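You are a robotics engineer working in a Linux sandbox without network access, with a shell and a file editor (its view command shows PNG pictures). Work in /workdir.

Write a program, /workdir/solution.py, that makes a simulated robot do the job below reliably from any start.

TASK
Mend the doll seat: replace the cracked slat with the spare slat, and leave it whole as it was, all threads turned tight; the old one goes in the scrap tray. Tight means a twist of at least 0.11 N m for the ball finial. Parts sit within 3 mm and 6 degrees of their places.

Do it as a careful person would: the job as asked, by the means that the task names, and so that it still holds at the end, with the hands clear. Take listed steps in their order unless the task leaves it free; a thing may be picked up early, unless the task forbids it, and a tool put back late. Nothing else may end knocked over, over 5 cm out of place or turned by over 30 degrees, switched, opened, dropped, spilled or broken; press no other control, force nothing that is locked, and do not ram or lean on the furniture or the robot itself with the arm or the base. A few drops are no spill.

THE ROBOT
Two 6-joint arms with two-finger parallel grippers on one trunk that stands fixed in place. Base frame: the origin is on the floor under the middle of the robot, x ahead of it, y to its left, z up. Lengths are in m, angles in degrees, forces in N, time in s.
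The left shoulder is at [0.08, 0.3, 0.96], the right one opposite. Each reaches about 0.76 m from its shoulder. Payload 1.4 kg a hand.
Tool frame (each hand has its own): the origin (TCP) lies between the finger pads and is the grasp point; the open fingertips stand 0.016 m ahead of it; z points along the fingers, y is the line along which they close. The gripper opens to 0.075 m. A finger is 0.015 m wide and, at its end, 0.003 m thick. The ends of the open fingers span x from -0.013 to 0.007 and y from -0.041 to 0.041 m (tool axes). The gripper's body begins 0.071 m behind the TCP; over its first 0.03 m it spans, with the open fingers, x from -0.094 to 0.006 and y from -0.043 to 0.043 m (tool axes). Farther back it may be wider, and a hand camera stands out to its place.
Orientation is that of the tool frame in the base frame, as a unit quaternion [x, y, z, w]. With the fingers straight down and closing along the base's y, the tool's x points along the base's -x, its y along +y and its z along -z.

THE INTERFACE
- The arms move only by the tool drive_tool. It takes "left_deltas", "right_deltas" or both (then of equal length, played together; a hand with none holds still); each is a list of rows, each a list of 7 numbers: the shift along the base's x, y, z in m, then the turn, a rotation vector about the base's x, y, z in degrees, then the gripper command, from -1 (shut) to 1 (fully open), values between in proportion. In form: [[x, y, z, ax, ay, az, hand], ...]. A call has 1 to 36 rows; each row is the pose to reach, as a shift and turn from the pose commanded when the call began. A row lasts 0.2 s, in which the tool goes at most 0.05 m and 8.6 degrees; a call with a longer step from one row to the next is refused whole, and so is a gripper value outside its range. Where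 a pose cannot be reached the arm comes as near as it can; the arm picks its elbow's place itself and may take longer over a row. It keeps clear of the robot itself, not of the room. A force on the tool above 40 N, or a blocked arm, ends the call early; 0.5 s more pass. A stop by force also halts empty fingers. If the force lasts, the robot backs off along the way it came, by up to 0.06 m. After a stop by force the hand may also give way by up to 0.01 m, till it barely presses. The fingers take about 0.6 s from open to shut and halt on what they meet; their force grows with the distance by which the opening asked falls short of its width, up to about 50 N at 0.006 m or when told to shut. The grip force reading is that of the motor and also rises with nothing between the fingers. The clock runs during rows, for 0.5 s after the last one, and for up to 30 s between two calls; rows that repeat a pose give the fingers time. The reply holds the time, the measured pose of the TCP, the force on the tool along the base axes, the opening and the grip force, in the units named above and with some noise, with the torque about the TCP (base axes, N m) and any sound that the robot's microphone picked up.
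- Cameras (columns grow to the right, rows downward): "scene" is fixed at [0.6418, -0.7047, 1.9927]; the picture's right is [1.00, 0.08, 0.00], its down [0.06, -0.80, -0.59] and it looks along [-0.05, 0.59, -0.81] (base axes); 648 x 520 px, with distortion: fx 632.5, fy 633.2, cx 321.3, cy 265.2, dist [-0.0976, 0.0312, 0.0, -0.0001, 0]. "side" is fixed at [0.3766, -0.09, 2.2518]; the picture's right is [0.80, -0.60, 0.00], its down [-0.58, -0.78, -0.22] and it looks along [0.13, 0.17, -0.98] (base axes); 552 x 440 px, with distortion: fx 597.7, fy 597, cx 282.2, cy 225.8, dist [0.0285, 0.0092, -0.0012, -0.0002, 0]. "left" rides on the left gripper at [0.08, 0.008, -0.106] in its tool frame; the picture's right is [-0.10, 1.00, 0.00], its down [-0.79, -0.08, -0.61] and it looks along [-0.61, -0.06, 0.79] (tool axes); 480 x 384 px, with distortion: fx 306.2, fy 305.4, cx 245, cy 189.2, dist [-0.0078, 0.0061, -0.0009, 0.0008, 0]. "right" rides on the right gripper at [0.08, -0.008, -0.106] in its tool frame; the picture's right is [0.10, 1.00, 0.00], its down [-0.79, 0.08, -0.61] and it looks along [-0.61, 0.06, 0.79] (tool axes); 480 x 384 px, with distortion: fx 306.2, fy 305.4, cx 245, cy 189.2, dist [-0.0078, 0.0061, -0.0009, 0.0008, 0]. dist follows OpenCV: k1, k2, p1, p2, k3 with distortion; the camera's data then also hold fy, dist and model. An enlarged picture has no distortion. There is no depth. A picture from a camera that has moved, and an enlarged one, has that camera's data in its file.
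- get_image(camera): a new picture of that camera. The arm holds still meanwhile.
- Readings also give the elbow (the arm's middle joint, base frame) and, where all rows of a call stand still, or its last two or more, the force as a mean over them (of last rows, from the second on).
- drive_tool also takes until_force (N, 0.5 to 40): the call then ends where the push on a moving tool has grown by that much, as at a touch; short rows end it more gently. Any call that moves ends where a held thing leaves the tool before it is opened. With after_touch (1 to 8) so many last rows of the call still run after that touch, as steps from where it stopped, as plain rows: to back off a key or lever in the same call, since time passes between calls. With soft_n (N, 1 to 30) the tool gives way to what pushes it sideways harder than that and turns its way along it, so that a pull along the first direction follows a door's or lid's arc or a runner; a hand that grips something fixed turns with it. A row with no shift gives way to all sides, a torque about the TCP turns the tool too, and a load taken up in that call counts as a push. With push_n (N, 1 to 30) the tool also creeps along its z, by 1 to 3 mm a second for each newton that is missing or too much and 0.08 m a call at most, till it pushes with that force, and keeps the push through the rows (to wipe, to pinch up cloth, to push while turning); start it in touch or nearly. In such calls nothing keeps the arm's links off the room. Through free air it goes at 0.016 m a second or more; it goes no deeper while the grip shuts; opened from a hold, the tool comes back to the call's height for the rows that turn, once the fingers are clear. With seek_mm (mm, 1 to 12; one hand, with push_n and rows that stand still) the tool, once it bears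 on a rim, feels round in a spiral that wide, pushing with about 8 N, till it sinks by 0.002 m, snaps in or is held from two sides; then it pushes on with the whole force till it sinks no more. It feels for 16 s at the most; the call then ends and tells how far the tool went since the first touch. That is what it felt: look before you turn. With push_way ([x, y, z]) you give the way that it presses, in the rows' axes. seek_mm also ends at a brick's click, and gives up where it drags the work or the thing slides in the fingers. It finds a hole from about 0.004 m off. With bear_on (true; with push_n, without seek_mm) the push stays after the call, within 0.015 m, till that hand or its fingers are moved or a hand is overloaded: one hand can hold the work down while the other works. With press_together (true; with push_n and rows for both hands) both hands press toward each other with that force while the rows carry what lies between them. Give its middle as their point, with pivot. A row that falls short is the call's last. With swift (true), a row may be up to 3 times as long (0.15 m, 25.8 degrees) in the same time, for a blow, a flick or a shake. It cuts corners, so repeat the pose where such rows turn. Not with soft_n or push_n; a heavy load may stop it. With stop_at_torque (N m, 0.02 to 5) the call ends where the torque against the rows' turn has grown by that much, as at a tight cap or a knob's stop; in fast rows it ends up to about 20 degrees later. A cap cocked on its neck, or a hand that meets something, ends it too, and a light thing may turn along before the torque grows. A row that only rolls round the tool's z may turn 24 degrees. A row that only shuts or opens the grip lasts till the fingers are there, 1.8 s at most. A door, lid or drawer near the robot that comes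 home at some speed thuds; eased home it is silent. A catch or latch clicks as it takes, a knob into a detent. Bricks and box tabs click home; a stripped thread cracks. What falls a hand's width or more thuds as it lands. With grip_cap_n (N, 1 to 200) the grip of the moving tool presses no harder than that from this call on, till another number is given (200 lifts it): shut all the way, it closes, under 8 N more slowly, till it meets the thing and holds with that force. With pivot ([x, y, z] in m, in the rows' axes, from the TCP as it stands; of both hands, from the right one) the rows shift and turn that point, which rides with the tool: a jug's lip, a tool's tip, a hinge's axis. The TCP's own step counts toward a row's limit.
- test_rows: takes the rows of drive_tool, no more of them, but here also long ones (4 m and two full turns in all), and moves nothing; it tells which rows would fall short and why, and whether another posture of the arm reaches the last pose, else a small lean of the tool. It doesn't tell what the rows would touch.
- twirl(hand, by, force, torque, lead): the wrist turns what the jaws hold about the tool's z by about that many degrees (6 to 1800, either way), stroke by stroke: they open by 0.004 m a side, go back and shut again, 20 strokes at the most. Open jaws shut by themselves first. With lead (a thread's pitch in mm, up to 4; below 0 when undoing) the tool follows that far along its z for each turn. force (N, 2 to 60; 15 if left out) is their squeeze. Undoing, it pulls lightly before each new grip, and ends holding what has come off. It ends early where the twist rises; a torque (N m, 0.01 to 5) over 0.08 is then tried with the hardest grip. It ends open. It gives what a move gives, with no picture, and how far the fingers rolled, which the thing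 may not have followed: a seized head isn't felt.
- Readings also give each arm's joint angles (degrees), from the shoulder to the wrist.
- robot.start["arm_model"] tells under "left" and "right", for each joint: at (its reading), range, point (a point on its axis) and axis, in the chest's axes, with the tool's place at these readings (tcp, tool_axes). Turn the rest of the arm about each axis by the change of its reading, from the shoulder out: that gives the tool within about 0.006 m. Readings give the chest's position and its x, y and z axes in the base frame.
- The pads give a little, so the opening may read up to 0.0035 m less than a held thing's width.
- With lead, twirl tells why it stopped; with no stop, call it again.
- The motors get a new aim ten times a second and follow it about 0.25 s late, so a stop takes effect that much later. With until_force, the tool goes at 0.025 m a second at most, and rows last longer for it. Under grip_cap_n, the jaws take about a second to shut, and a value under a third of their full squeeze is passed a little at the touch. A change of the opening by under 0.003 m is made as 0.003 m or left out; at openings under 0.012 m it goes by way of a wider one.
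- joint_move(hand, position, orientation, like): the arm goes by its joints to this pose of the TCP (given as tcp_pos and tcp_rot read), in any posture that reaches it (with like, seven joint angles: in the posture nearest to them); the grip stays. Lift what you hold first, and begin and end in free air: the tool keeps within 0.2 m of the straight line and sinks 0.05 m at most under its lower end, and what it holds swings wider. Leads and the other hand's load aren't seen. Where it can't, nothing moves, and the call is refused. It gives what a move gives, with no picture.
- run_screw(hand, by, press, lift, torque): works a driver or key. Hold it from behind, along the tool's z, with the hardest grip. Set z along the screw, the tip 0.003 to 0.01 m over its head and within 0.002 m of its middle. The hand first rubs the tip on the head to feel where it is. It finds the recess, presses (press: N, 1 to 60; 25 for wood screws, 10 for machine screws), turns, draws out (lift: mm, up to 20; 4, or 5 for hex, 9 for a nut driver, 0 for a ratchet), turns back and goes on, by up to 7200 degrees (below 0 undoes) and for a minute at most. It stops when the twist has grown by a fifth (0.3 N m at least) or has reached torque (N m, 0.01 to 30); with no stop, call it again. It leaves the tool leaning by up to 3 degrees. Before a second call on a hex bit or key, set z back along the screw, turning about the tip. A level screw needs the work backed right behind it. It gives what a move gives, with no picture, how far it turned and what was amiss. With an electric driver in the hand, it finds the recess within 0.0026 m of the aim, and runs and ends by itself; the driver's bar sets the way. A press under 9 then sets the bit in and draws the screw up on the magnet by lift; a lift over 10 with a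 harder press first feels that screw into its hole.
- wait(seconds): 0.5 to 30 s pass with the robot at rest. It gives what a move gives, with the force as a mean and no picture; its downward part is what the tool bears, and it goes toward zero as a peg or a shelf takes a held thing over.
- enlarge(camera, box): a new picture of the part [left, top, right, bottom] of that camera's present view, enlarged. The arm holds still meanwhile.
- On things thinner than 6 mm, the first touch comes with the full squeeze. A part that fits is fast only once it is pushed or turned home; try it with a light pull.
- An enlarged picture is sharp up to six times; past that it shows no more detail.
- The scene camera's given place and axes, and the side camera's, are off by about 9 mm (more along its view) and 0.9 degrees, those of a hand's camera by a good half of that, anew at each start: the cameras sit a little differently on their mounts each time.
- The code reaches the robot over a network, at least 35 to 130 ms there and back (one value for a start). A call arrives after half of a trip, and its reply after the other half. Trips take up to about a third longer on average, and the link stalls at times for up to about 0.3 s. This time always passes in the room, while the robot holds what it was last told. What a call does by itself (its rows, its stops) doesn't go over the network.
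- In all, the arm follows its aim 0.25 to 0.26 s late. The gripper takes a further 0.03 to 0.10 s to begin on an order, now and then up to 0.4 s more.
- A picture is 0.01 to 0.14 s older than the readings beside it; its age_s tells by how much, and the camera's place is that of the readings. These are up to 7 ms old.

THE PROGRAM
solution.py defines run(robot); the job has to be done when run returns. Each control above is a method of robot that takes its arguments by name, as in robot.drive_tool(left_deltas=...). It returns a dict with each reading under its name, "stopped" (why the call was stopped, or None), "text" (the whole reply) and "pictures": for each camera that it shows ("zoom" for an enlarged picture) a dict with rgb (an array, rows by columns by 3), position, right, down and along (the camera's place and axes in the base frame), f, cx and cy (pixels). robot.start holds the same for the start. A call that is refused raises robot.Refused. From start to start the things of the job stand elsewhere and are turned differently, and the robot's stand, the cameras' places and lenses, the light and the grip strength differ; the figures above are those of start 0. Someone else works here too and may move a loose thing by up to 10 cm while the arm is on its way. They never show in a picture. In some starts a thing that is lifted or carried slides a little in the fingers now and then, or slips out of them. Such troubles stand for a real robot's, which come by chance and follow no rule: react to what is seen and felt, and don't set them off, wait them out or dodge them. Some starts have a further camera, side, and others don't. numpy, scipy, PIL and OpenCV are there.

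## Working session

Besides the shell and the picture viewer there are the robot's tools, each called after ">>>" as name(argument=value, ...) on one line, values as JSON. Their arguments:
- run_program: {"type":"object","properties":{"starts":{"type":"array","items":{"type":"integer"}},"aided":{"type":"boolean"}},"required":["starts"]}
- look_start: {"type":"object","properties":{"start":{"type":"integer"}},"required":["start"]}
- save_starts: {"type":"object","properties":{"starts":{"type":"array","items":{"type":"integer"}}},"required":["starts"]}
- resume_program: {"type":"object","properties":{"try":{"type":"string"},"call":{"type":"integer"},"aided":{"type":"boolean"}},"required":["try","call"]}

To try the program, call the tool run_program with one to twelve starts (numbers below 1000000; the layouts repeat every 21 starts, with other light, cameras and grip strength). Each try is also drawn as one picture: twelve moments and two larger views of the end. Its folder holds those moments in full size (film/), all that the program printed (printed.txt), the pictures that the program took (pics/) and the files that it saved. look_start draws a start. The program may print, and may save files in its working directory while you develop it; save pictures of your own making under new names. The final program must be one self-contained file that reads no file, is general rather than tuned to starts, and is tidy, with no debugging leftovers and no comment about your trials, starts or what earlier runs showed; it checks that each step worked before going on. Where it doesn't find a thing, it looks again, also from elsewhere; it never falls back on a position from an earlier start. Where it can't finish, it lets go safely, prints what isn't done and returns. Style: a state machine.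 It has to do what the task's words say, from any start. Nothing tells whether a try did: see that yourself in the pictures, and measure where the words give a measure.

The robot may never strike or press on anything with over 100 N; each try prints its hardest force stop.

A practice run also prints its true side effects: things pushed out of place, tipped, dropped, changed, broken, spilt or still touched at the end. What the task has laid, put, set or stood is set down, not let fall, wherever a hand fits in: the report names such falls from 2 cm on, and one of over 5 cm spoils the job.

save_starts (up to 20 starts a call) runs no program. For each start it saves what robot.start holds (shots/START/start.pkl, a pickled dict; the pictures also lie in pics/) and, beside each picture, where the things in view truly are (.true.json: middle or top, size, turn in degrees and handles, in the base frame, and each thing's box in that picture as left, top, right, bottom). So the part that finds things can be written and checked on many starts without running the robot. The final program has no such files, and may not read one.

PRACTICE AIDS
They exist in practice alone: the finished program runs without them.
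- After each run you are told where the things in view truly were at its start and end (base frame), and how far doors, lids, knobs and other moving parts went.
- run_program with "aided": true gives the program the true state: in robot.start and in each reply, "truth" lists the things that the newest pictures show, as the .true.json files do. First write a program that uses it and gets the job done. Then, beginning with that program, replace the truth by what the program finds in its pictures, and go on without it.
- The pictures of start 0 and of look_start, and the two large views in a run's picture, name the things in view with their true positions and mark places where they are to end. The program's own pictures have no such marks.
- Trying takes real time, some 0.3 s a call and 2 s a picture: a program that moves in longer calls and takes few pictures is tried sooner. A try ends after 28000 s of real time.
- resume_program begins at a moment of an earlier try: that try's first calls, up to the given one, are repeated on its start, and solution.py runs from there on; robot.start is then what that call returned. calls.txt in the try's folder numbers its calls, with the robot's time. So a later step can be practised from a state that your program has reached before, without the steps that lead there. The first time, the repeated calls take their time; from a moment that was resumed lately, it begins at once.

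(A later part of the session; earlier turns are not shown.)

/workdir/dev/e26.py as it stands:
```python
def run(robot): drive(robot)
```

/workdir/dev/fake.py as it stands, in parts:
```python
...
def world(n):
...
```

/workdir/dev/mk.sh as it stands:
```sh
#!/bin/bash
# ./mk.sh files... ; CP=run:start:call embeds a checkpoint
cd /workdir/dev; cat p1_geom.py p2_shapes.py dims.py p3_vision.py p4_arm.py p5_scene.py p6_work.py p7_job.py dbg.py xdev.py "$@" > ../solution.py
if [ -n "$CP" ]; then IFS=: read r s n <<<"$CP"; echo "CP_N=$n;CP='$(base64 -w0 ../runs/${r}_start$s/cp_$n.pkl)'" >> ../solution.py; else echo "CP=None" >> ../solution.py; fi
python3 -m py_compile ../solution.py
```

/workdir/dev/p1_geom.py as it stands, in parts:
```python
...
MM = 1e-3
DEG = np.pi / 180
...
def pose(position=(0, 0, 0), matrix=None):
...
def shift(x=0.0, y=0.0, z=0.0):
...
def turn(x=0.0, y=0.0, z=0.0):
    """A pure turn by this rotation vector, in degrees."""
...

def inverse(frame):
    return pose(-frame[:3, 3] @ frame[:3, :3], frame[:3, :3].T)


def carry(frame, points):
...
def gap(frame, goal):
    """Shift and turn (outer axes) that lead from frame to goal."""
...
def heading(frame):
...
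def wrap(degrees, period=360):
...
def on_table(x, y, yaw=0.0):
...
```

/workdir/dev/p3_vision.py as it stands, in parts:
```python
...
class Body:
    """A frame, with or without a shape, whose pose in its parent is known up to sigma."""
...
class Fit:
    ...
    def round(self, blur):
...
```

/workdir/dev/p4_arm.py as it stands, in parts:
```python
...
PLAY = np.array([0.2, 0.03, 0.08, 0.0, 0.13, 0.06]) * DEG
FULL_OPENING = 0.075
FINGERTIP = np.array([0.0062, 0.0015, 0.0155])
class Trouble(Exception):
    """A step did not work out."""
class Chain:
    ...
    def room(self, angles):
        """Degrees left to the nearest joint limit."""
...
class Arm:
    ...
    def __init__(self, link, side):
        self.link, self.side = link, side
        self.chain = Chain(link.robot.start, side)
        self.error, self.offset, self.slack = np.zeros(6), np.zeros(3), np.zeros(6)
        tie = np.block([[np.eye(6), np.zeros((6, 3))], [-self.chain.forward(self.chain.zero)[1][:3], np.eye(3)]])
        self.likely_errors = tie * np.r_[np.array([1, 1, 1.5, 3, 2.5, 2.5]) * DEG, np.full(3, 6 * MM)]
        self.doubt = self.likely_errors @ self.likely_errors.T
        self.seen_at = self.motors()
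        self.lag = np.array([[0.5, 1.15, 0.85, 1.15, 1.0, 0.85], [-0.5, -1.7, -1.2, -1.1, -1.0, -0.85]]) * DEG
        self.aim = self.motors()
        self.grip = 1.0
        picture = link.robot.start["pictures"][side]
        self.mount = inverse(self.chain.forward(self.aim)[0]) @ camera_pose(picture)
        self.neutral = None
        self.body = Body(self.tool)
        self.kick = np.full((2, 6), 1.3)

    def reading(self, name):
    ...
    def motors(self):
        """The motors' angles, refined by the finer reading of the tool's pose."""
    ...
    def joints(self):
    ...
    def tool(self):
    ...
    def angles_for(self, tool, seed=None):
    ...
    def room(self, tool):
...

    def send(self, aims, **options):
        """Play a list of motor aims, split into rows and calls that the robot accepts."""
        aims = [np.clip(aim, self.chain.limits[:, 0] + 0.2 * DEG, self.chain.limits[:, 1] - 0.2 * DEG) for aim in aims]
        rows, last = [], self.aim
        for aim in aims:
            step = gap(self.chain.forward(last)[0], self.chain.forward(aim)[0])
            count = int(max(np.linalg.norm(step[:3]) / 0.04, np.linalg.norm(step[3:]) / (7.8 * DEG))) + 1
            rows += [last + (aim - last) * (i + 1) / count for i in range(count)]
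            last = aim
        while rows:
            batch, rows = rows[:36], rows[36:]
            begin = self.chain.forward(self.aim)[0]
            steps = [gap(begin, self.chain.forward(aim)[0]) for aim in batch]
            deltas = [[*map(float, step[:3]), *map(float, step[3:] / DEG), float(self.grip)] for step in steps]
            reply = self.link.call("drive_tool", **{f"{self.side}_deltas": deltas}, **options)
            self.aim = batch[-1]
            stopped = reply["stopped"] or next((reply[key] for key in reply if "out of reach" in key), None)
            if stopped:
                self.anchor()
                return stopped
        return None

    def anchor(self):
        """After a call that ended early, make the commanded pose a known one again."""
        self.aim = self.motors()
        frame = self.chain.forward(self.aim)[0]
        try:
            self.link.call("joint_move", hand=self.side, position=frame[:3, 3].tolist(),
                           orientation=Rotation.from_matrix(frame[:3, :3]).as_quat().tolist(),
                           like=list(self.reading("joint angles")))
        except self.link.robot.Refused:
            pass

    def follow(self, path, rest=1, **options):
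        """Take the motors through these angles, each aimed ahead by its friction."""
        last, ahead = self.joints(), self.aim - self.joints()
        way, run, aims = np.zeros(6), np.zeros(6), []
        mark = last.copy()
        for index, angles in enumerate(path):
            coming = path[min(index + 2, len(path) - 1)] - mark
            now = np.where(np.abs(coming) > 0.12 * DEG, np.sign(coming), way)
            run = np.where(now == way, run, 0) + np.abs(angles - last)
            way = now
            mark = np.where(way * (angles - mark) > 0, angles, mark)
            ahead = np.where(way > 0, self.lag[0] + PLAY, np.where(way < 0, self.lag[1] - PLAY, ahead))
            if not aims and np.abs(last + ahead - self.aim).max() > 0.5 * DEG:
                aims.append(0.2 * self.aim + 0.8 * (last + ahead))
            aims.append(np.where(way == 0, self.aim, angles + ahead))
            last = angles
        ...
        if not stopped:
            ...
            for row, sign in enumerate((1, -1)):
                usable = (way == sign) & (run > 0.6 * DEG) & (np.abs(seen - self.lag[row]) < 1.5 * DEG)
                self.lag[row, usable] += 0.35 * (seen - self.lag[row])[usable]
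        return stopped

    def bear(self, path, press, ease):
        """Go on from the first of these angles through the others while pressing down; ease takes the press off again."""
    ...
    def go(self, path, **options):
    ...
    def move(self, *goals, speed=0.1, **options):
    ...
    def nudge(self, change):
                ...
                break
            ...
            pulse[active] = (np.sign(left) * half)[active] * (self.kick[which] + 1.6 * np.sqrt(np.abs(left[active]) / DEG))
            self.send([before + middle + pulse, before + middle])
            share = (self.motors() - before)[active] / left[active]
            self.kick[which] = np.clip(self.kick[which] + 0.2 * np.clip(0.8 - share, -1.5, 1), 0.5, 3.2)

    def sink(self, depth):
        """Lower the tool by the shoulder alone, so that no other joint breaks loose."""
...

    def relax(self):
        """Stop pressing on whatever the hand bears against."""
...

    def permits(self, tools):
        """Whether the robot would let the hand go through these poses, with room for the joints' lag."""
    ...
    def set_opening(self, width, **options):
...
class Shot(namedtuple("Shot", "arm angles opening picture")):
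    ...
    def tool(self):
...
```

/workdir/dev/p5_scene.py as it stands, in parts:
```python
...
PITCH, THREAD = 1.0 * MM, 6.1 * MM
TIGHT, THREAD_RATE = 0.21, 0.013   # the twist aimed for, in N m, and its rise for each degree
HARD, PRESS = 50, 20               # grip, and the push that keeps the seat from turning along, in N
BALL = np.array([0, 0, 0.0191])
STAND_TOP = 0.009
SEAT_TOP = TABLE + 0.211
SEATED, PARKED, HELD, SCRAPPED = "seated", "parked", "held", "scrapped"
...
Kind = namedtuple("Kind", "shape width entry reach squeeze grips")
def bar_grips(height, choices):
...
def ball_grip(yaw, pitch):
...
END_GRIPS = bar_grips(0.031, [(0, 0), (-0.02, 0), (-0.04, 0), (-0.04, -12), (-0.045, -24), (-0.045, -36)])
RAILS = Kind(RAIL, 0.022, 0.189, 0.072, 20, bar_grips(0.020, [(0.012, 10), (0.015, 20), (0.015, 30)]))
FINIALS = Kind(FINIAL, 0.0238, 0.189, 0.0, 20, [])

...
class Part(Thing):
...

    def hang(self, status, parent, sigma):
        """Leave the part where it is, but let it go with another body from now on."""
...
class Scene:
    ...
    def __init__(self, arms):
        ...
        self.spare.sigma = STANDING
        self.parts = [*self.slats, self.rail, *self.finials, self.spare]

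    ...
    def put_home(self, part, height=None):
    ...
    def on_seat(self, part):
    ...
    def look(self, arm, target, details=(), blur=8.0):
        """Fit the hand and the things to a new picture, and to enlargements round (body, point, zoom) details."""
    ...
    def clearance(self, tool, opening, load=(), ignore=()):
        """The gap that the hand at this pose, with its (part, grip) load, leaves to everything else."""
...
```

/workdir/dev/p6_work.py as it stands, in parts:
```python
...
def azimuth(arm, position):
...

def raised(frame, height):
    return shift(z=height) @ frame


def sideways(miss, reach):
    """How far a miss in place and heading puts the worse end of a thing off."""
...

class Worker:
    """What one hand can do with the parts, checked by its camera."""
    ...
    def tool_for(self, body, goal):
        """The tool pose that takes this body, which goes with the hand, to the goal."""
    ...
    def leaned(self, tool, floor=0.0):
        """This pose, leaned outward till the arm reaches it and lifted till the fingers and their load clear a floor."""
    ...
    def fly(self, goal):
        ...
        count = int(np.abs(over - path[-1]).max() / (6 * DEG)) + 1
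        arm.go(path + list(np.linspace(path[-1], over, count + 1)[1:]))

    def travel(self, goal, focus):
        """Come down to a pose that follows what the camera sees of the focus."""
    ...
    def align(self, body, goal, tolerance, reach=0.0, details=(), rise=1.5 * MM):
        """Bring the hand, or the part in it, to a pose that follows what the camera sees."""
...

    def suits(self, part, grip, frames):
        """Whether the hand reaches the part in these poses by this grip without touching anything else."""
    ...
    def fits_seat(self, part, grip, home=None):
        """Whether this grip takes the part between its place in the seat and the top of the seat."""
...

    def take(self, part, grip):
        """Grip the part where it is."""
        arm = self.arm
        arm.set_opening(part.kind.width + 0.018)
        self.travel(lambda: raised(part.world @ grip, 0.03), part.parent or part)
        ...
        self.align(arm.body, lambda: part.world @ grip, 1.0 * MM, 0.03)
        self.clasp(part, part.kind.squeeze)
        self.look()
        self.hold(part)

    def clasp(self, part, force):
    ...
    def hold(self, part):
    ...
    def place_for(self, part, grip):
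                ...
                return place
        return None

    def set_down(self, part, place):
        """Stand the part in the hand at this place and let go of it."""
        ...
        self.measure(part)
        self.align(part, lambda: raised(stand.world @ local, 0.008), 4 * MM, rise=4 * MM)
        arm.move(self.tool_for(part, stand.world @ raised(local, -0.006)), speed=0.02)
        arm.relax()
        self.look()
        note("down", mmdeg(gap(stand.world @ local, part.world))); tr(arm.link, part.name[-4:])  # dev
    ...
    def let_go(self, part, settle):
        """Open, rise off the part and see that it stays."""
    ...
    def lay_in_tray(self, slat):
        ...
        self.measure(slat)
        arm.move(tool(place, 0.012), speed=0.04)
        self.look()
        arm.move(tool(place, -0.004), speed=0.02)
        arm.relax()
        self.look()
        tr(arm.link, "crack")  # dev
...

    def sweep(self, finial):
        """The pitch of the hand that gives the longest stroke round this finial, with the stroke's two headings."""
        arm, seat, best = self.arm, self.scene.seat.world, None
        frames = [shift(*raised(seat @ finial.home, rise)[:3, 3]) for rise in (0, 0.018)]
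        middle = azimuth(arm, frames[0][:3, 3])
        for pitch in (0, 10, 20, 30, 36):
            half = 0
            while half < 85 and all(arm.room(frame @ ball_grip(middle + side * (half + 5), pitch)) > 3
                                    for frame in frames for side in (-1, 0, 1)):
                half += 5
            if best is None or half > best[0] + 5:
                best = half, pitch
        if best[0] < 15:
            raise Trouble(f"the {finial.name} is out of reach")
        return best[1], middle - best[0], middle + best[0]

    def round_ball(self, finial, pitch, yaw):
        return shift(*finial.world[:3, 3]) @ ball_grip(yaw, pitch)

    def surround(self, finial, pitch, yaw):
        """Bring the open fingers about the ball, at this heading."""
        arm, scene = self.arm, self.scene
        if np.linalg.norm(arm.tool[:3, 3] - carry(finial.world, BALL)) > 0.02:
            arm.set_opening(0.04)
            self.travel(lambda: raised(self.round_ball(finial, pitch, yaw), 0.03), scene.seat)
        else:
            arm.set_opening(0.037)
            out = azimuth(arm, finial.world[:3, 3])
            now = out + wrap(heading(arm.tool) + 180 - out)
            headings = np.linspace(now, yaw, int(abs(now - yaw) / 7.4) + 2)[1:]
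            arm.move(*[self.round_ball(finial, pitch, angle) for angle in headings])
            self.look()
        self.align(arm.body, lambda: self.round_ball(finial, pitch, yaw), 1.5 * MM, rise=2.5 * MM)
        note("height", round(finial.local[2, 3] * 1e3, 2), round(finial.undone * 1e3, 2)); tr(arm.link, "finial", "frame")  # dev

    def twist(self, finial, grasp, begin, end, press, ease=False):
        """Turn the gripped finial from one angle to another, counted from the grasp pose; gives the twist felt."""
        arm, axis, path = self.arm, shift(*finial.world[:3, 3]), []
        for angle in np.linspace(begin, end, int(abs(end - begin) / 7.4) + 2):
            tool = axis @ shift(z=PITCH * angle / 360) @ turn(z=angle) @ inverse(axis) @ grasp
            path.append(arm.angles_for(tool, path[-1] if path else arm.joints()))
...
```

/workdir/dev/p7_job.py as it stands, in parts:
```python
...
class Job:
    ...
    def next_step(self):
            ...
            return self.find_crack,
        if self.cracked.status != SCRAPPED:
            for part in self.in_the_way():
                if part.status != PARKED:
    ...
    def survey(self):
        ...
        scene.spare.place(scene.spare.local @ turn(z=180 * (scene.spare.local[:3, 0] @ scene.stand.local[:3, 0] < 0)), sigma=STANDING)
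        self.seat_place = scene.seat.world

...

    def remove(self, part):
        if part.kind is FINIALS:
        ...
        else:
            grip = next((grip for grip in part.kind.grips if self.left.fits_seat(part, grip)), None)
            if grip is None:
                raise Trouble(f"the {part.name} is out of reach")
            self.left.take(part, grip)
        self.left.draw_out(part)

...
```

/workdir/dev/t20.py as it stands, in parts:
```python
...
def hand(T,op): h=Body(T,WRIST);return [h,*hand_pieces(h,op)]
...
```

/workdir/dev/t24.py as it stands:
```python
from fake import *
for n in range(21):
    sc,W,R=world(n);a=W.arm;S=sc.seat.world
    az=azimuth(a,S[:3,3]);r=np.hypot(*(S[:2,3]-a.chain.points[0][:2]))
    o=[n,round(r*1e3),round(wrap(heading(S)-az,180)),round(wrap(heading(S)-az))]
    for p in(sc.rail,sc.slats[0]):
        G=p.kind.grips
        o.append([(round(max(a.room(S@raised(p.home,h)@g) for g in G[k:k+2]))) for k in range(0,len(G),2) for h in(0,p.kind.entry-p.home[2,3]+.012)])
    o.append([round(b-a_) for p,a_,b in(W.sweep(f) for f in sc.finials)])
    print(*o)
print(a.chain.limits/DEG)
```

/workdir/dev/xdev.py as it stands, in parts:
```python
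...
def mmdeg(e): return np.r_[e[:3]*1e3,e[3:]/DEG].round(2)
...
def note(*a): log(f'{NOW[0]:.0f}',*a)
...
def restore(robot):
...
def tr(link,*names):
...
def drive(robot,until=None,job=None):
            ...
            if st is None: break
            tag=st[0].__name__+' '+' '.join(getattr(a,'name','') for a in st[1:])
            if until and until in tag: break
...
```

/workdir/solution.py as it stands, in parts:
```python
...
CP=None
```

View /workdir/v/a.png

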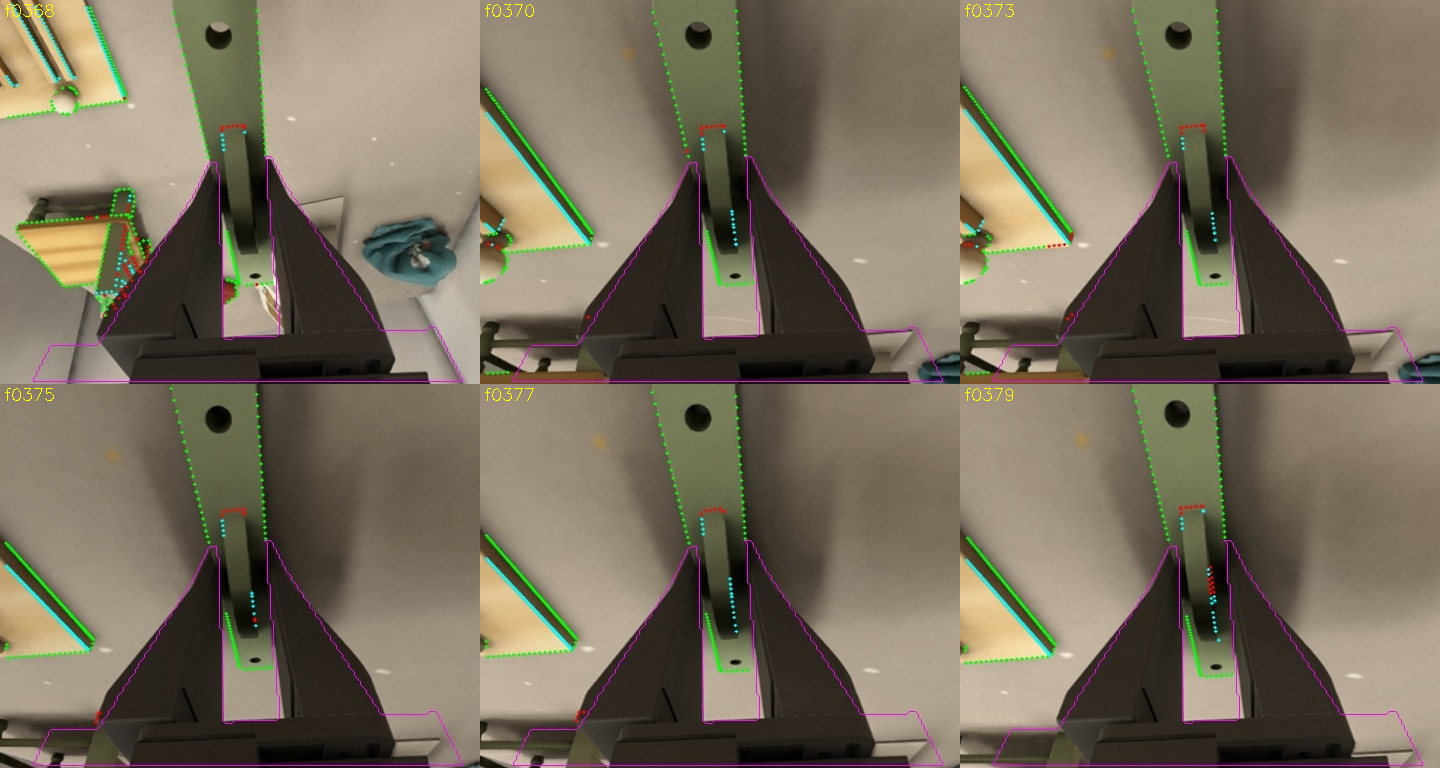

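```bash
cd /workdir/dev && python3 - <<'E'
s=open('p4_arm.py').read()
s=s.replace("FULL_OPENING = 0.075","USUAL_LAG = np.array([[0.4, 1.25, 0.85, 1.15, 1.05, 1.0], [-0.35, -1.65, -1.3, -1.2, -1.0, -1.05]]) * DEG\nFULL_OPENING = 0.075")
s=s.replace("""        self.lag = np.array([[0.5, 1.15, 0.85, 1.15, 1.0, 0.85], [-0.5, -1.7, -1.2, -1.1, -1.0, -0.85]]) * DEG
""","""        self.lag = USUAL_LAG.copy()
""")
s=s.replace("""                usable = (way == sign) & (run > 0.6 * DEG) & (np.abs(seen - self.lag[row]) < 1.5 * DEG)
""","""                usable = (way == sign) & (run > 0.6 * DEG) & (np.abs(seen / USUAL_LAG[row] - 1) < 0.7)
""")
s=s.replace("""            self.send([before + middle + pulse, before + middle])
""","""            self.send([np.where(active, before, goal) + middle + pulse, goal + middle])
""")
s=s.replace("""0.5, 3.2)""","""0.5, 2.4)""")
s=s.replace('''        """After a call that ended early, make the commanded pose a known one again."""''','''        """Make the commanded pose a known one again."""''')
s=s.replace('''    def relax(self):''','''    def touch_down(self):
        """Lower the hand till it, or what it holds, rests on something."""
        for _ in range(6):
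            height = self.tool[2, 3]
            self.sink(7 * MM)
            note("sink", round((height - self.tool[2, 3]) * 1e3, 1))  # dev
            if height - self.tool[2, 3] < 3.5 * MM:
                return self.relax()
        raise Trouble(f"the {self.side} hand finds nothing to rest on")

    def relax(self):''')
open('p4_arm.py','w').write(s)

s=open('p6_work.py').read()
s=s.replace("""        arm.go(path + list(np.linspace(path[-1], over, count + 1)[1:]))
""","""        arm.go(path + list(np.linspace(path[-1], over, count + 1)[1:]))
        arm.anchor()
""")
s=s.replace("""        self.align(part, lambda: raised(stand.world @ local, 0.008), 4 * MM, rise=4 * MM)
        arm.move(self.tool_for(part, stand.world @ raised(local, -0.006)), speed=0.02)
        arm.relax()
""","""        arm.move(shift(0.003 * np.cos(out), 0.003 * np.sin(out)) @ self.tool_for(part, stand.world @ raised(local, 0.005)), speed=0.03)
        arm.touch_down()
""").replace("""        arm.move(shift(0.003 * np.cos(out), 0.003 * np.sin(out)) @ self.tool_for(part, stand.world @ raised(local, 0.005)), speed=0.03)
""","""        arm.move(self.tool_for(part, stand.world @ raised(local, 0.004)), speed=0.03)
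""")
s=s.replace("""        arm.move(tool(place, 0.012), speed=0.04)
        self.look()
        arm.move(tool(place, -0.004), speed=0.02)
        arm.relax()
""","""        arm.move(tool(place, 0.008), speed=0.04)
        arm.touch_down()
""")
a=s.index("    def sweep(self, finial):")
s=s[:a]+'''    def sweep(self, finial):
        """The pitch of the hand that gives the longest stroke round this finial, with the stroke's two headings."""
        arm, seat, best = self.arm, self.scene.seat.world, None
        frames = [shift(*raised(seat @ finial.home, rise)[:3, 3]) for rise in (0, 0.018)]
        middle = azimuth(arm, frames[0][:3, 3])
        for pitch in (0, 10, 20, 30, 36):
            half = 0
            while half < 85 and all(arm.at_ease(frame @ ball_grip(middle + side * (half + 5), pitch))
                                    for frame in frames for side in (-1, 0, 1)):
                half += 5
            if best is None or half > best[0] + 5:
                best = half, pitch
        return best[1], middle - best[0], middle + best[0]

    def round_ball(self, finial, pitch, yaw):
        return shift(*finial.world[:3, 3]) @ ball_grip(yaw, pitch)

    def surround(self, finial, sense):
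        """Bring the open fingers about the ball, ready for a stroke in this sense; gives the stroke's angle."""
        arm, scene = self.arm, self.scene
        pitch, *ends = self.sweep(finial)
        if ends[1] - ends[0] < 30:
            raise Trouble(f"the {finial.name} is out of reach")
        yaw = ends[sense < 0]
        if np.linalg.norm(arm.tool[:3, 3] - carry(finial.world, BALL)) > 0.02:
            arm.set_opening(0.04)
            self.travel(lambda: raised(self.round_ball(finial, pitch, yaw), 0.03), scene.seat)
        else:
            arm.set_opening(0.037)
            out = azimuth(arm, finial.world[:3, 3])
            now = out + wrap(heading(arm.tool) + 180 - out)
            headings = np.linspace(now, yaw, int(abs(now - yaw) / 7.4) + 2)[1:]
            arm.move(*[self.round_ball(finial, pitch, angle) for angle in headings])
            note("lagerr", (arm.aim - arm.motors()) / DEG, pitch, round(ends[1] - ends[0]))  # dev
            self.look()
        self.align(arm.body, lambda: self.round_ball(finial, pitch, yaw), 2.0 * MM, rise=3.0 * MM)
        note("height", round(finial.local[2, 3] * 1e3, 2), round(finial.undone * 1e3, 2)); tr(arm.link, "finial", "frame")  # dev
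        return sense * (ends[1] - ends[0])

    def stroke(self, finial, angle):
        """A turn of the gripped finial, which also draws the seat back if it has wandered."""
        scene = self.scene
        pull = (carry(scene.work_place, finial.home[:3, 3]) - finial.world[:3, 3]) * [1, 1, 0]
        length = np.clip(np.linalg.norm(pull) - 3 * MM, 0, 3 * MM) * (1.0 * MM < finial.undone < THREAD - 1.5 * MM)
        return Stroke(self.arm, carry(finial.world, BALL), angle, pull * length / (np.linalg.norm(pull) + 1e-9))

    def turned(self, finial, angle):
        """Book a turn of the finial along its thread."""
        finial.undone += PITCH * angle / 360
        self.scene.put_home(finial, max(finial.home[2, 3], finial.local[2, 3] + PITCH * angle / 360))

    def unscrew(self, finial):
        """Turn the finial off its stud; ends with it in the hand."""
        while finial.undone < 1.7 * THREAD:
            angle = self.surround(finial, 1)
            self.clasp(finial, HARD if finial.tight else finial.kind.squeeze)
            stroke = self.stroke(finial, angle)
            if finial.tight:
                stroke.advance(0.5, PRESS)
                stroke.advance(20, PRESS)
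                finial.tight = False
            stroke.advance(angle, 2, ease=True)
            self.turned(finial, stroke.done)
            if finial.undone > THREAD - 0.5 * MM and self.comes_off(finial):
                return
        raise Trouble(f"the {finial.name} does not come off")

    def comes_off(self, finial):
        """Lift the gripped finial a little and see whether the seat stays behind."""
        arm, scene = self.arm, self.scene
        self.look()
        height = finial.local[2, 3]
        self.hold(finial)
        arm.move(raised(arm.tool, 0.006), speed=0.02)
        self.look(blur=12.0)
        note("lift", mmdeg(gap(finial.home, scene.on_seat(finial)))); tr(arm.link, "finial", "frame")  # dev
        if scene.on_seat(finial)[2, 3] > height + 2 * MM:
            return True
        arm.move(raised(arm.tool, -0.005), speed=0.02)
        scene.put_home(finial, height)
        return False

    def screw(self, finial):
        """Turn the finial down its stud till it is tight, and leave it."""
        arm = self.arm
        while finial.undone > 1.0 * MM:
            angle = max(self.surround(finial, -1), -360 * (finial.undone - 0.9 * MM) / PITCH)
            self.clasp(finial, finial.kind.squeeze)
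            stroke = self.stroke(finial, angle)
            stroke.advance(angle, 4, ease=True)
            self.turned(finial, stroke.done)
        stroke = self.stroke(finial, self.surround(finial, -1))
        idle = []
        while not stroke.finished:
            idle.append((stroke.advance(12, 0), -stroke.done))
        idle, angles = np.transpose(idle)
        note("idle", idle)  # dev
        while not finial.tight:
            if finial.undone < -3 * MM:
                raise Trouble(f"the {finial.name} does not get tight")
            angle = self.surround(finial, -1)
            self.clasp(finial, HARD)
            stroke, felt = self.stroke(finial, angle), [0.0]
            while not stroke.finished and not finial.tight:
                twist = stroke.advance(np.clip((TIGHT - felt[-1]) / THREAD_RATE * 0.7, 2.5, 12), PRESS)
                felt.append(twist - np.interp(-stroke.done, angles, idle))
                finial.tight = min(felt[-2:]) > 0.85 * TIGHT and felt[-1] > TIGHT
            note("felt", round(stroke.done), np.array(felt[1:]))  # dev
            arm.relax()
            self.turned(finial, stroke.done)
        self.let_go(finial, self.scene.put_home)
        tr(arm.link, "finial", "frame")  # dev
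'''
s=s.replace('''class Worker:''','''class Stroke:
    """A turn of the hand about the upright through the ball between its fingers, as far as the arm can go."""

    def __init__(self, arm, ball, angle, pull):
        grasp = arm.tool
        centre = carry(grasp, carry(inverse(grasp), ball) * [1, 0, 1])
        self.arm, self.sense, self.done = arm, np.sign(angle), 0.0
        self.angles, self.path = [0.0], [arm.joints()]
        for part in np.linspace(0, 1, int(abs(angle) / 2.5) + 2)[1:]:
            axis = shift(*centre + part * (pull + [0, 0, PITCH * angle / 360])) @ turn(z=part * angle)
            angles = arm.angles_for(axis @ shift(*-centre) @ grasp, self.path[-1])
            if arm.chain.room(angles) < 0.5:
                break
            self.angles.append(part * abs(angle))
            self.path.append(angles)

    @property
    def finished(self):
        return abs(self.done) >= self.angles[-1]

    def advance(self, angle, press, ease=False):
        """Turn on by so many degrees at the most while pressing down; gives the twist felt."""
        begin = abs(self.done)
        end = min(begin + abs(angle), self.angles[-1])
        marks = np.linspace(begin, end, int((end - begin) / 7.4) + 2)
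        self.arm.bear(np.array([np.interp(marks, self.angles, joint) for joint in np.transpose(self.path)]).T, press, ease)
        self.done = self.sense * end
        return self.arm.reading("moment")[2]


class Worker:''')
open('p6_work.py','w').write(s)
s=open('p4_arm.py').read()
s=s.replace('''    def send(self, aims, **options):''','''    def at_ease(self, tool):
        """Whether the arm reaches this pose well inside its limits and with its elbow bent."""
        angles = self.angles_for(tool)
        return self.chain.room(angles) > 5 and angles[2] > 50 * DEG

    def send(self, aims, **options):''')
open('p4_arm.py','w').write(s)
s=open('p7_job.py').read()
s=s.replace("self.seat_place = scene.seat.world","self.seat_place = scene.work_place = scene.seat.world")
open('p7_job.py','w').write(s)
s=open('p5_scene.py').read()
s=s.replace("""        self.parts = [*self.slats""","""        self.work_place = None
        self.parts = [*self.slats""")
open('p5_scene.py','w').write(s)
E
./mk.sh e26.py && python3 t24.py | cut -d' ' -f1-3,19-; python3 mont.py 2 1 ../shots/17/pics/*scene.png ../shots/20/pics/*scene.png ../shots/12/pics/*scene.png ../shots/14/pics/*scene.png
```

```text
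0 420 34 [170, 140]
1 467 -29 [170, 90]
2 451 0 [170, 100]
3 434 2 [170, 110]
4 415 25 [170, 140]
5 375 9 [170, 170]
6 425 13 [170, 120]
7 436 5 [170, 120]
8 375 24 [170, 170]
9 402 18 [170, 150]
10 443 -52 [170, 120]
11 446 -43 [170, 130]
12 479 -51 [170, 100]
13 428 -44 [170, 130]
14 470 -65 [170, 110]
15 449 8 [170, 110]
16 457 -41 [170, 100]
17 467 -87 [150, 140]
18 349 45 [170, 170]
19 446 3 [170, 110]
20 481 -77 [150, 110]
[[-148.  173.]
 [ -88.
 [ 
 [ -88.
 [ 
 [-118. 
```

View /workdir/v/a.png

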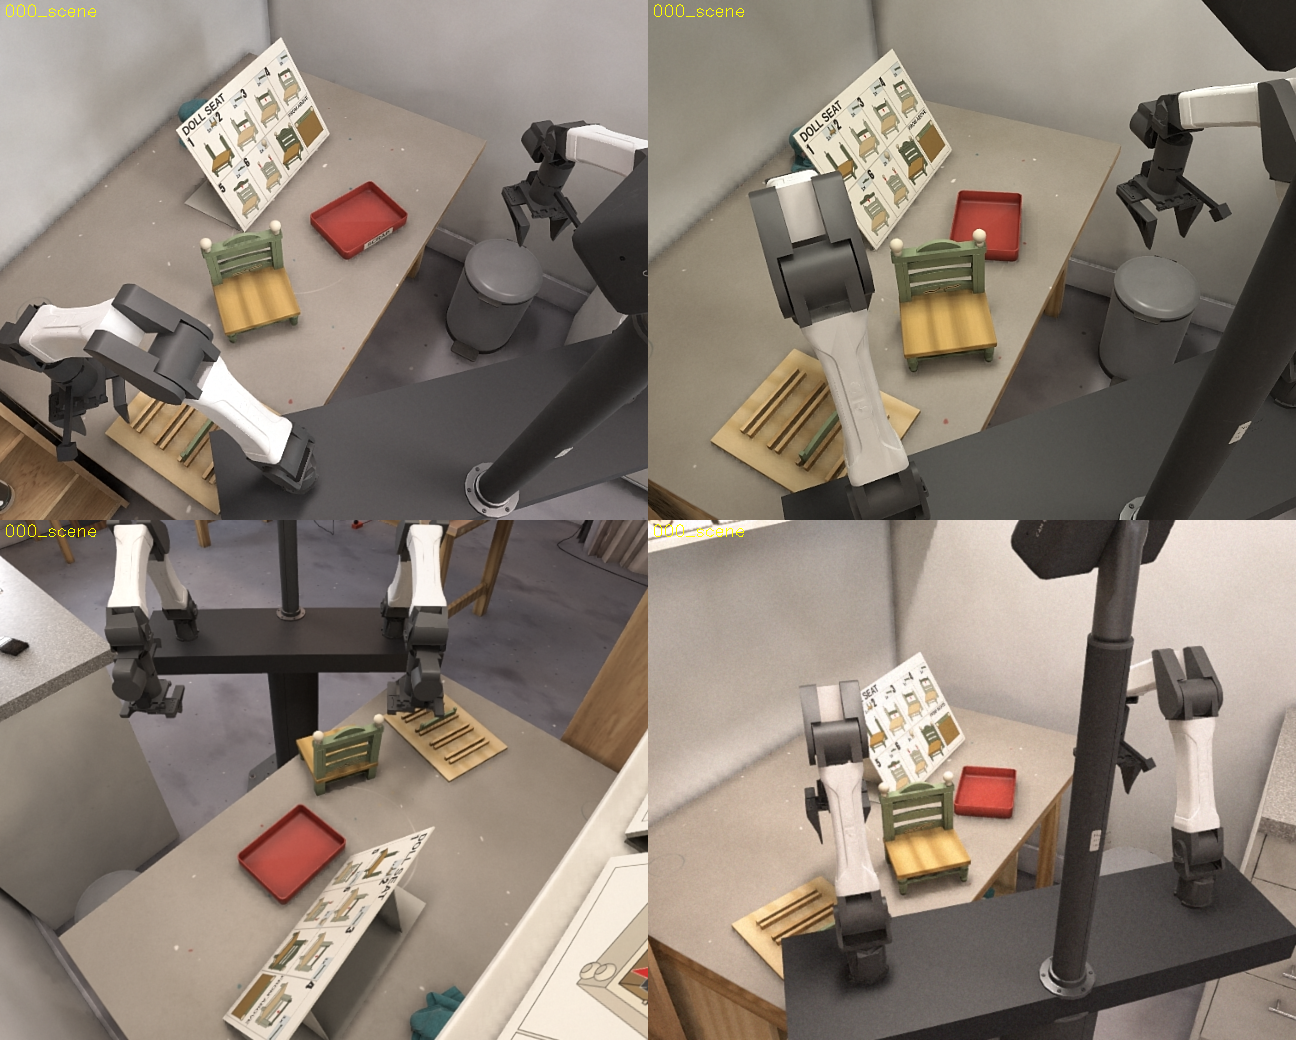

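```bash
cd /workdir/dev && python3 - <<'E'
s=open('p6_work.py').read()
a=s.index("    def suits(self");b=s.index("    def take(self")
s=s[:a]+'''    def reach(self, grip, frames):
        """Degrees left to the joints' limits where the hand holds something in these poses by this grip."""
        return min(self.arm.room(raised(frame @ grip, rise)) for frame in frames for rise in (0, 0.012))

    def suits(self, part, grip, frames):
        """Whether the hand reaches the part in these poses by this grip without touching anything else."""
        return self.reach(grip, frames) > 3 and all(
            self.scene.clearance(frame @ grip, part.kind.width + 0.018, ignore=[part]) > 2.5 * MM for frame in frames)

    def seat_grips(self, part, home):
        """The grips that take the part between this place in the seat and the seat's top, the easy ones first."""
        frames = part.course(self.scene.seat.world @ home)
        grips = [grip for grip in part.kind.grips if self.suits(part, grip, frames)]
        return sorted(grips, key=lambda grip: -min(EASY, self.reach(grip, frames)))

    def lifts(self, part, grip, frame):
        """Whether this grip takes the part off the table at this pose."""
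        return self.suits(part, grip, [frame, raised(frame, 0.03)]) and self.arm.permits(
            [self.leaned(raised(frame @ grip, rise)) for rise in (0.2, 0.1, 0.05, 0)])

    def home_for(self, part):
        """The place in the seat, one or the other way round, to which the hand can take the part that it holds."""
        grip, seat = inverse(part.local), self.scene.seat.world
        if part.kind is FINIALS:
            return part.home @ turn(z=self.sweep(part)[2] + 180 - heading(seat) - heading(grip))
        return next((home for home in part.homes if self.suits(part, grip, part.course(seat @ home))), None)

    def grip_for(self, part):
        """A grip for the parked part: one that also serves at the seat, else one nearer its far end."""
        if part.kind is FINIALS:
            pitch = self.sweep(part)[0]
            grips = [part.grip] + [ball_grip(yaw, pitch) for yaw in range(0, 360, 30)]
        else:
            grips = [grip for home in part.homes for grip in self.seat_grips(part, home)] + END_GRIPS
        for grip in grips:
            if self.lifts(part, grip, part.world):
                return grip
        raise Trouble(f"the {part.name} is out of reach")

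    def work_place(self):
        """Where the seat should stand for the work: where it is, unless the arm hardly gets over it there."""
        scene, seat = self.scene, self.scene.seat.world
        middle = shift(*carry(seat, SEAT_MIDDLE))
        inward = turn(z=azimuth(self.arm, seat[:3, 3]))[:3, 0]

        def ease(place):
            if clearance([Body(place, FRAME)], [scene.stand, scene.tray]) < 0.015 and place is not seat:
                return -90.0
            return min(EASY, *(max(self.reach(grip, part.course(place @ part.home)) for grip in part.kind.grips)
                               for part in (scene.rail, scene.slats[0])))

        return max([seat] + [shift(*-way * inward) @ middle @ turn(z=yaw) @ inverse(middle) @ seat
                             for way, angle in ((0.02, 0), (0.02, 10), (0.03, 18)) for yaw in (angle, -angle)], key=ease)

    def slide_seat(self, place):
        """Take the seat by its top rail and slide it to this place."""
        arm, scene, rail = self.arm, self.scene, self.scene.rail
        frames = [rail.world, place @ rail.home]
        grips = [grip for grip in SEAT_GRIPS if self.suits(rail, grip, frames[:1])]
        if not grips:
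            raise Trouble("the seat is out of reach")
        self.close_on(rail, max(grips, key=lambda grip: min(EASY, self.reach(grip, frames))), HARD)
        riding = inverse(arm.tool) @ scene.seat.world
        arm.move(raised(place @ inverse(riding), 1 * MM), speed=0.02)
        arm.relax()
        now = arm.tool @ riding
        scene.seat.place(on_table(*now[:2, 3], heading(now)), sigma=scene.seat.sigma)
        self.let_go(rail, scene.put_home)
        tr(arm.link, "frame")  # dev

'''+s[b:]
s=s.replace('''    def take(self, part, grip):
        """Grip the part where it is."""
        arm = self.arm
''','''    def close_on(self, part, grip, force):
        """Grip the part where it is."""
        arm = self.arm
''').replace('''        self.clasp(part, part.kind.squeeze)
        self.look()
        self.hold(part)
''','''        self.clasp(part, force)
        self.look()

    def take(self, part, grip):
        self.close_on(part, grip, part.kind.squeeze)
        self.hold(part)
''')
open('p6_work.py','w').write(s)
s=open('p5_scene.py').read()
s=s.replace('''    def hang(self, status''','''    @property
    def homes(self):
        """Its place in the seat, one and the other way round."""
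        return self.home, self.home @ turn(z=180)

    def course(self, home):
        """The two ends of its way in or out, given the lower one."""
        return [home, raised(home, self.kind.entry - self.home[2, 3])]

    def hang(self, status''')
s=s.replace("SEAT_TOP =","SEAT_MIDDLE = np.array([0, -0.059, 0])\nEASY = 10                          # degrees left to the joints' limits that count as ample\nSEAT_TOP =")
s=s.replace("FINIALS = Kind(","SEAT_GRIPS = bar_grips(0.020, [(0.002, 10), (0.002, 20), (0.002, 0)])\nFINIALS = Kind(")
open('p5_scene.py','w').write(s)
s=open('p6_work.py').read()
r='''def raised(frame, height):
    return shift(z=height) @ frame


'''
s=s.replace(r,'')
open('p6_work.py','w').write(s)
s=open('p1_geom.py').read()
s=s.replace("def inverse(frame):",r+"def inverse(frame):")
open('p1_geom.py','w').write(s)
s=open('p7_job.py').read()
s=s.replace('''            grip = next((grip for grip in part.kind.grips if self.left.fits_seat(part, grip)), None)
            if grip is None:
                raise Trouble(f"the {part.name} is out of reach")
            self.left.take(part, grip)
''','''            grips = self.left.seat_grips(part, part.home)
            if not grips:
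                raise Trouble(f"the {part.name} is out of reach")
            self.left.take(part, grips[0])
''')
s=s.replace("self.seat_place = scene.work_place = scene.seat.world","self.seat_place = scene.seat.world")
s=s.replace('''        if self.cracked.status != SCRAPPED:
''','''        if scene.work_place is None:
            return self.draw_near,
        if self.cracked.status != SCRAPPED:
''')
s=s.replace('''        return None

    # ---- states''','''        if self.displaced():
            return self.left.slide_seat, self.seat_place
        return None

    def displaced(self):
        """Whether the seat stands well off the place where it was found."""
        miss = gap(self.scene.seat.world @ shift(*SEAT_MIDDLE), self.seat_place @ shift(*SEAT_MIDDLE))
        return np.linalg.norm(miss[:2]) > 0.028 or abs(miss[5]) > 16 * DEG

    # ---- states''')
s=s.replace('''    def remove(self, part):''','''    def draw_near(self):
        """Bring the seat within easy reach."""
        place = self.left.work_place()
        if not np.allclose(place, self.scene.seat.world):
            self.left.slide_seat(place)
        self.scene.work_place = self.scene.seat.world

    def remove(self, part):''')
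open('p7_job.py','w').write(s)
E
cat > e26.py <<'E'
def run(robot):
    j=None
    if CP:
        j=restore(robot)
        if not hasattr(j.scene,'work_place'): j.scene.work_place=j.seat_place;j.left.arm.lag=USUAL_LAG.copy()
    drive(robot,UNTIL,j)
UNTIL=None
E
sed -i "s/getattr(a,'name','')/getattr(a,'name','')/" xdev.py
./mk.sh e26.py; cat > t27.py <<'E'
from fake import *
for n in range(21):
    sc,W,R=world(n);P=W.work_place();S=sc.seat.world
    print(n,mmdeg(gap(S,P)),[W.suits(sc.rail,g,[sc.rail.world]) for g in SEAT_GRIPS],[round(sc.clearance(sc.rail.world@g,.04,ignore=[sc.rail])*1e3) for g in SEAT_GRIPS[::2]])
E
python3 t27.py;  CP=022:8:390 ./mk.sh e26.py
```

```text
0 [0. 0. 0. 0. 0. 0.] [True, np.False_, True, np.False_, True, np.False_] [16, 16, 16]
1 [0. 0. 0. 0. 0. 0.] [True, np.False_, True, False, False, np.False_] [16, 16, 16]
2 [0. 0. 0. 0. 0. 0.] [True, np.False_, True, np.False_, np.False_, np.False_] [16, 16, 16]
3 [0. 0. 0. 0. 0. 0.] [True, np.False_, True, np.False_, True, np.False_] [16, 16, 16]
4 [0. 0. 0. 0. 0. 0.] [True, np.False_, True, np.False_, True, np.False_] [16, 16, 16]
5 [0. 0. 0. 0. 0. 0.] [True, np.False_, True, np.False_, True, np.False_] [16, 16, 16]
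6 [0. 0. 0. 0. 0. 0.] [True, np.False_, True, np.False_, True, np.False_] [16, 16, 16]
7 [0. 0. 0. 0. 0. 0.] [True, np.False_, True, np.False_, True, np.False_] [16, 16, 16]
8 [0. 0. 0. 0. 0. 0.] [True, np.False_, True, np.False_, True, np.False_] [16, 16, 16]
9 [0. 0. 0. 0. 0. 0.] [True, np.False_, True, np.False_, True, np.False_] [16, 16, 16]
10 [0. 0. 0. 0. 0. 0.] [True, np.False_, True, np.False_, True, np.False_] [16, 16, 16]
11 [0. 0. 0. 0. 0. 0.] [True, np.False_, True, np.False_, True, np.False_] [16, 16, 16]
12 [0. 0. 0. 0. 0. 0.] [True, np.False_, True, False, False, np.False_] [16, 16, 16]
13 [0. 0. 0. 0. 0. 0.] [True, np.False_, True, np.False_, True, np.False_] [16, 16, 16]
14 [0. 0. 0. 0. 0. 0.] [True, np.False_, True, np.False_, np.False_, True] [16, 16, 16]
15 [0. 0. 0. 0. 0. 0.] [True, np.False_, True, np.False_, np.False_, np.False_] [16, 16, 16]
16 [0. 0. 0. 0. 0. 0.] [True, np.False_, True, np.False_, np.False_, np.False_] [16, 16, 16]
17 [-21.6    9.68   0.     0.     0.    10.  ] [True, True, True, np.False_, True, True] [16, 16, 16]
18 [0. 0. 0. 0. 0. 0.] [True, np.False_, True, np.False_, True, np.False_] [16, 16, 16]
19 [0. 0. 0. 0. 0. 0.] [True, np.False_, True, np.False_, np.False_, np.False_] [16, 16, 16]
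20 [-17.15  18.46   0.     0.     0.    10.  ] [True, np.False_, True, np.False_, np.False_, True] [16, 16, 16]
```

>>> resume_program(try="022_start8", call=390, aided=true)

```text
start 8: the program ran to its end; ended at 759 s after 19 calls; force stops 0; side effects: none; picture: runs/025_start8/film.png
truly, at the start (base frame, m): doll seat frame middle [0.371, 0.044, 0.815], turned -8.0 degrees; spare slat middle [0.217, 0.318, 0.746], turned -47.0 degrees; back slat middle [0.379, 0.103, 0.835], turned -8.0 degrees; back slat middle [0.379, 0.103, 0.869], turned -8.0 degrees; top rail middle [0.379, 0.103, 0.903], turned -8.0 degrees; ball finial middle [0.308, 0.113, 0.916], turned -8.0 degrees; ball finial middle [0.451, 0.092, 0.916], turned -8.0 degrees; cracked slat middle [0.379, 0.103, 0.801], turned -8.0 degrees; scrap top [0.601, -0.12, 0.724], turned -50.0 degrees; slat stand middle [0.239, 0.339, 0.73], turned -47.0 degrees; scrap tray middle [0.601, -0.12, 0.737], turned -50.0 degrees
truly, at the end (base frame, m): doll seat frame middle [0.37, 0.045, 0.815], turned -6.0 degrees; spare slat middle [0.217, 0.318, 0.746], turned -47.0 degrees; back slat middle [0.386, 0.417, 0.737], turned -49.0 degrees; back slat middle [0.419, 0.443, 0.737], turned -49.0 degrees; top rail middle [0.45, 0.47, 0.736], turned -49.0 degrees; ball finial middle [0.363, 0.331, 0.744], turned 74.0 degrees; ball finial middle [0.315, 0.289, 0.744], turned 76.0 degrees; cracked slat middle [0.376, 0.103, 0.801], turned -6.0 degrees; scrap top [0.601, -0.12, 0.724], turned -50.0 degrees; slat stand middle [0.239, 0.338, 0.73], turned -47.0 degrees; scrap tray middle [0.601, -0.12, 0.737], turned -50.0 degrees
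EXC Trouble('the left arm was stopped: stopped in row 9 (left hand): the held thing left the tool; the commanded pose is now the measured one')
```

```bash
cd /workdir/runs/025_start8; cut -c1-220 log.txt | head -60; ls; python3 ../../dev/mont.py 3 1 $(ls f0*.jpg | tail -6)
```

```text
## cp 390 remove lowest slat t=732.1
      look#394 [-1.2 -1.2  0.8 -2.   0.2 -1.6] seat [381. 107.] -4 seat:111/112 tray:130/136 lowest:21/21
      look#396 [-1.2 -1.1  0.8 -1.9  0.3 -1.7] seat [380. 108.] -4 seat:147/162 tray:68/80
743 align [-1.86  1.26 -5.01 -0.48  0.01  0.28]
      look#398 [-1.2 -1.1  0.9 -1.6  0.2 -1.7] seat [381. 107.] -4 seat:139/142 tray:50/60
746 align [ 1.29  0.39 -0.07  0.07 -0.41 -0.16]
      look#405 [-1.3 -1.1  0.9 -1.5  0.1 -1.6] seat [381. 106.] -4 seat:137/139 tray:47/59
752 align [-0.08  0.56 -0.4  -0.11 -0.24  0.07]
      look#407 [-1.3 -1.1  0.9 -1.6 -0.  -1.6] seat [381. 106.] -4 seat:140/151 tray:60/67
   REPLY 408 stopped stopped in row 9 (left hand): the held thing left the tool; the commanded pose is now the measured one
   REPLY 408 stopped in row 9 (left hand) the held thing left the tool; the commanded pose is now the measured one
EXC Traceback (most recent call last):
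  File "solution.py", line 1862, in drive
    checkpoint(j,tag);st[0](*st[1:])
                      ~~~~~^^^^^^^^^
  File "solution.py", line 1729, in remove
    self.left.draw_out(part)
    ~~~~~~~~~~~~~~~~~~^^^^^^
  File "solution.py", line 1360, in draw_out
    arm.move(self.tool_for(part, scene.seat.world @ raised(part.home, height + step - part.home[2, 3])), speed=0.03)
    ~~~~~~~~^^^^^^^^^^^^^^^^^^^^^^^^^^^^^^^^^^^^^^^^^^^^^^^^^^^^^^^^^^^^^^^^^^^^^^^^^^^^^^^^^^^^^^^^^^^^^^^^^^^^^^^^
  File "solution.py", line 770, in move
    self.go(self.plan(goals, speed), **options)
    ~~~~~~~^^^^^^^^^^^^^^^^^^^^^^^^^^^^^^^^^^^^
  File "solution.py", line 767, in go
    raise Trouble(f"the {self.side} arm was stopped: {stopped}")
<run_path>.Trouble: the left arm was stopped: stopped in row 9 (left hand): the held thing left the tool; the commanded pose is now the measured one

calls.txt
cp_390.pkl
f0394.jpg
f0396.jpg
f0398.jpg
f0405.jpg
f0407.jpg
film
film.png
log.txt
pics
printed.txt
solution.py
```

View /workdir/v/a.png

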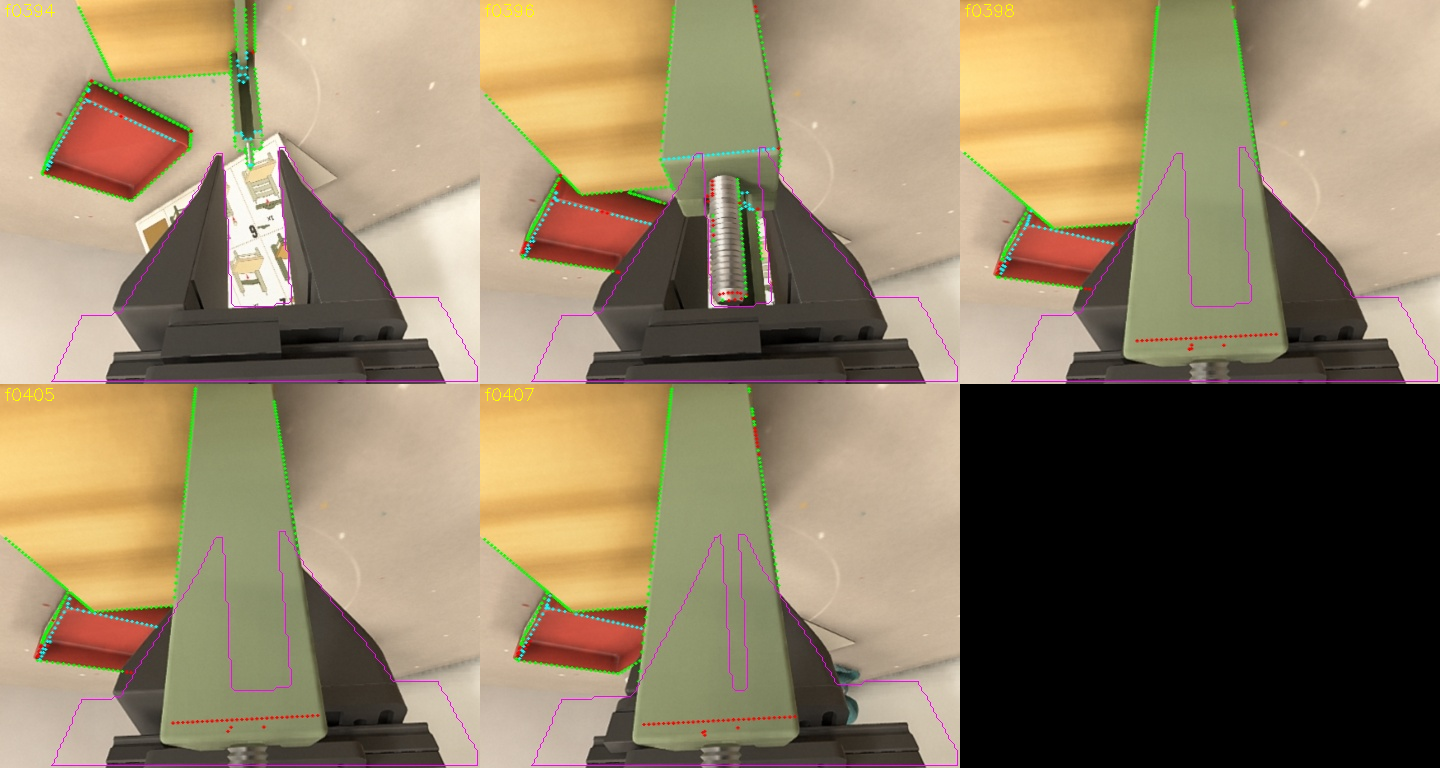

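```bash
cd /workdir/runs/025_start8; cat calls.txt | tail -8; ls film pics | head -40
```

```text
402 750.0 s drive_tool
403 751.0 s drive_tool
404 752.1 s drive_tool
405 752.2 s get_image
406 754.8 s drive_tool
407 755.0 s get_image
408 758.0 s drive_tool
409 758.8 s joint_move
film:
00_732s.png
01_732s.png
02_732s.png
03_732s.png
04_732s.png
05_732s.png
06_759s.png
07_759s.png
08_759s.png
09_759s.png
10_759s.png
11_759s.png

pics:
438_left.json
438_left.png
442_left.json
442_left.png
444_left.json
444_left.png
446_left.json
446_left.png
453_left.json
453_left.png
455_left.json
455_left.png
```

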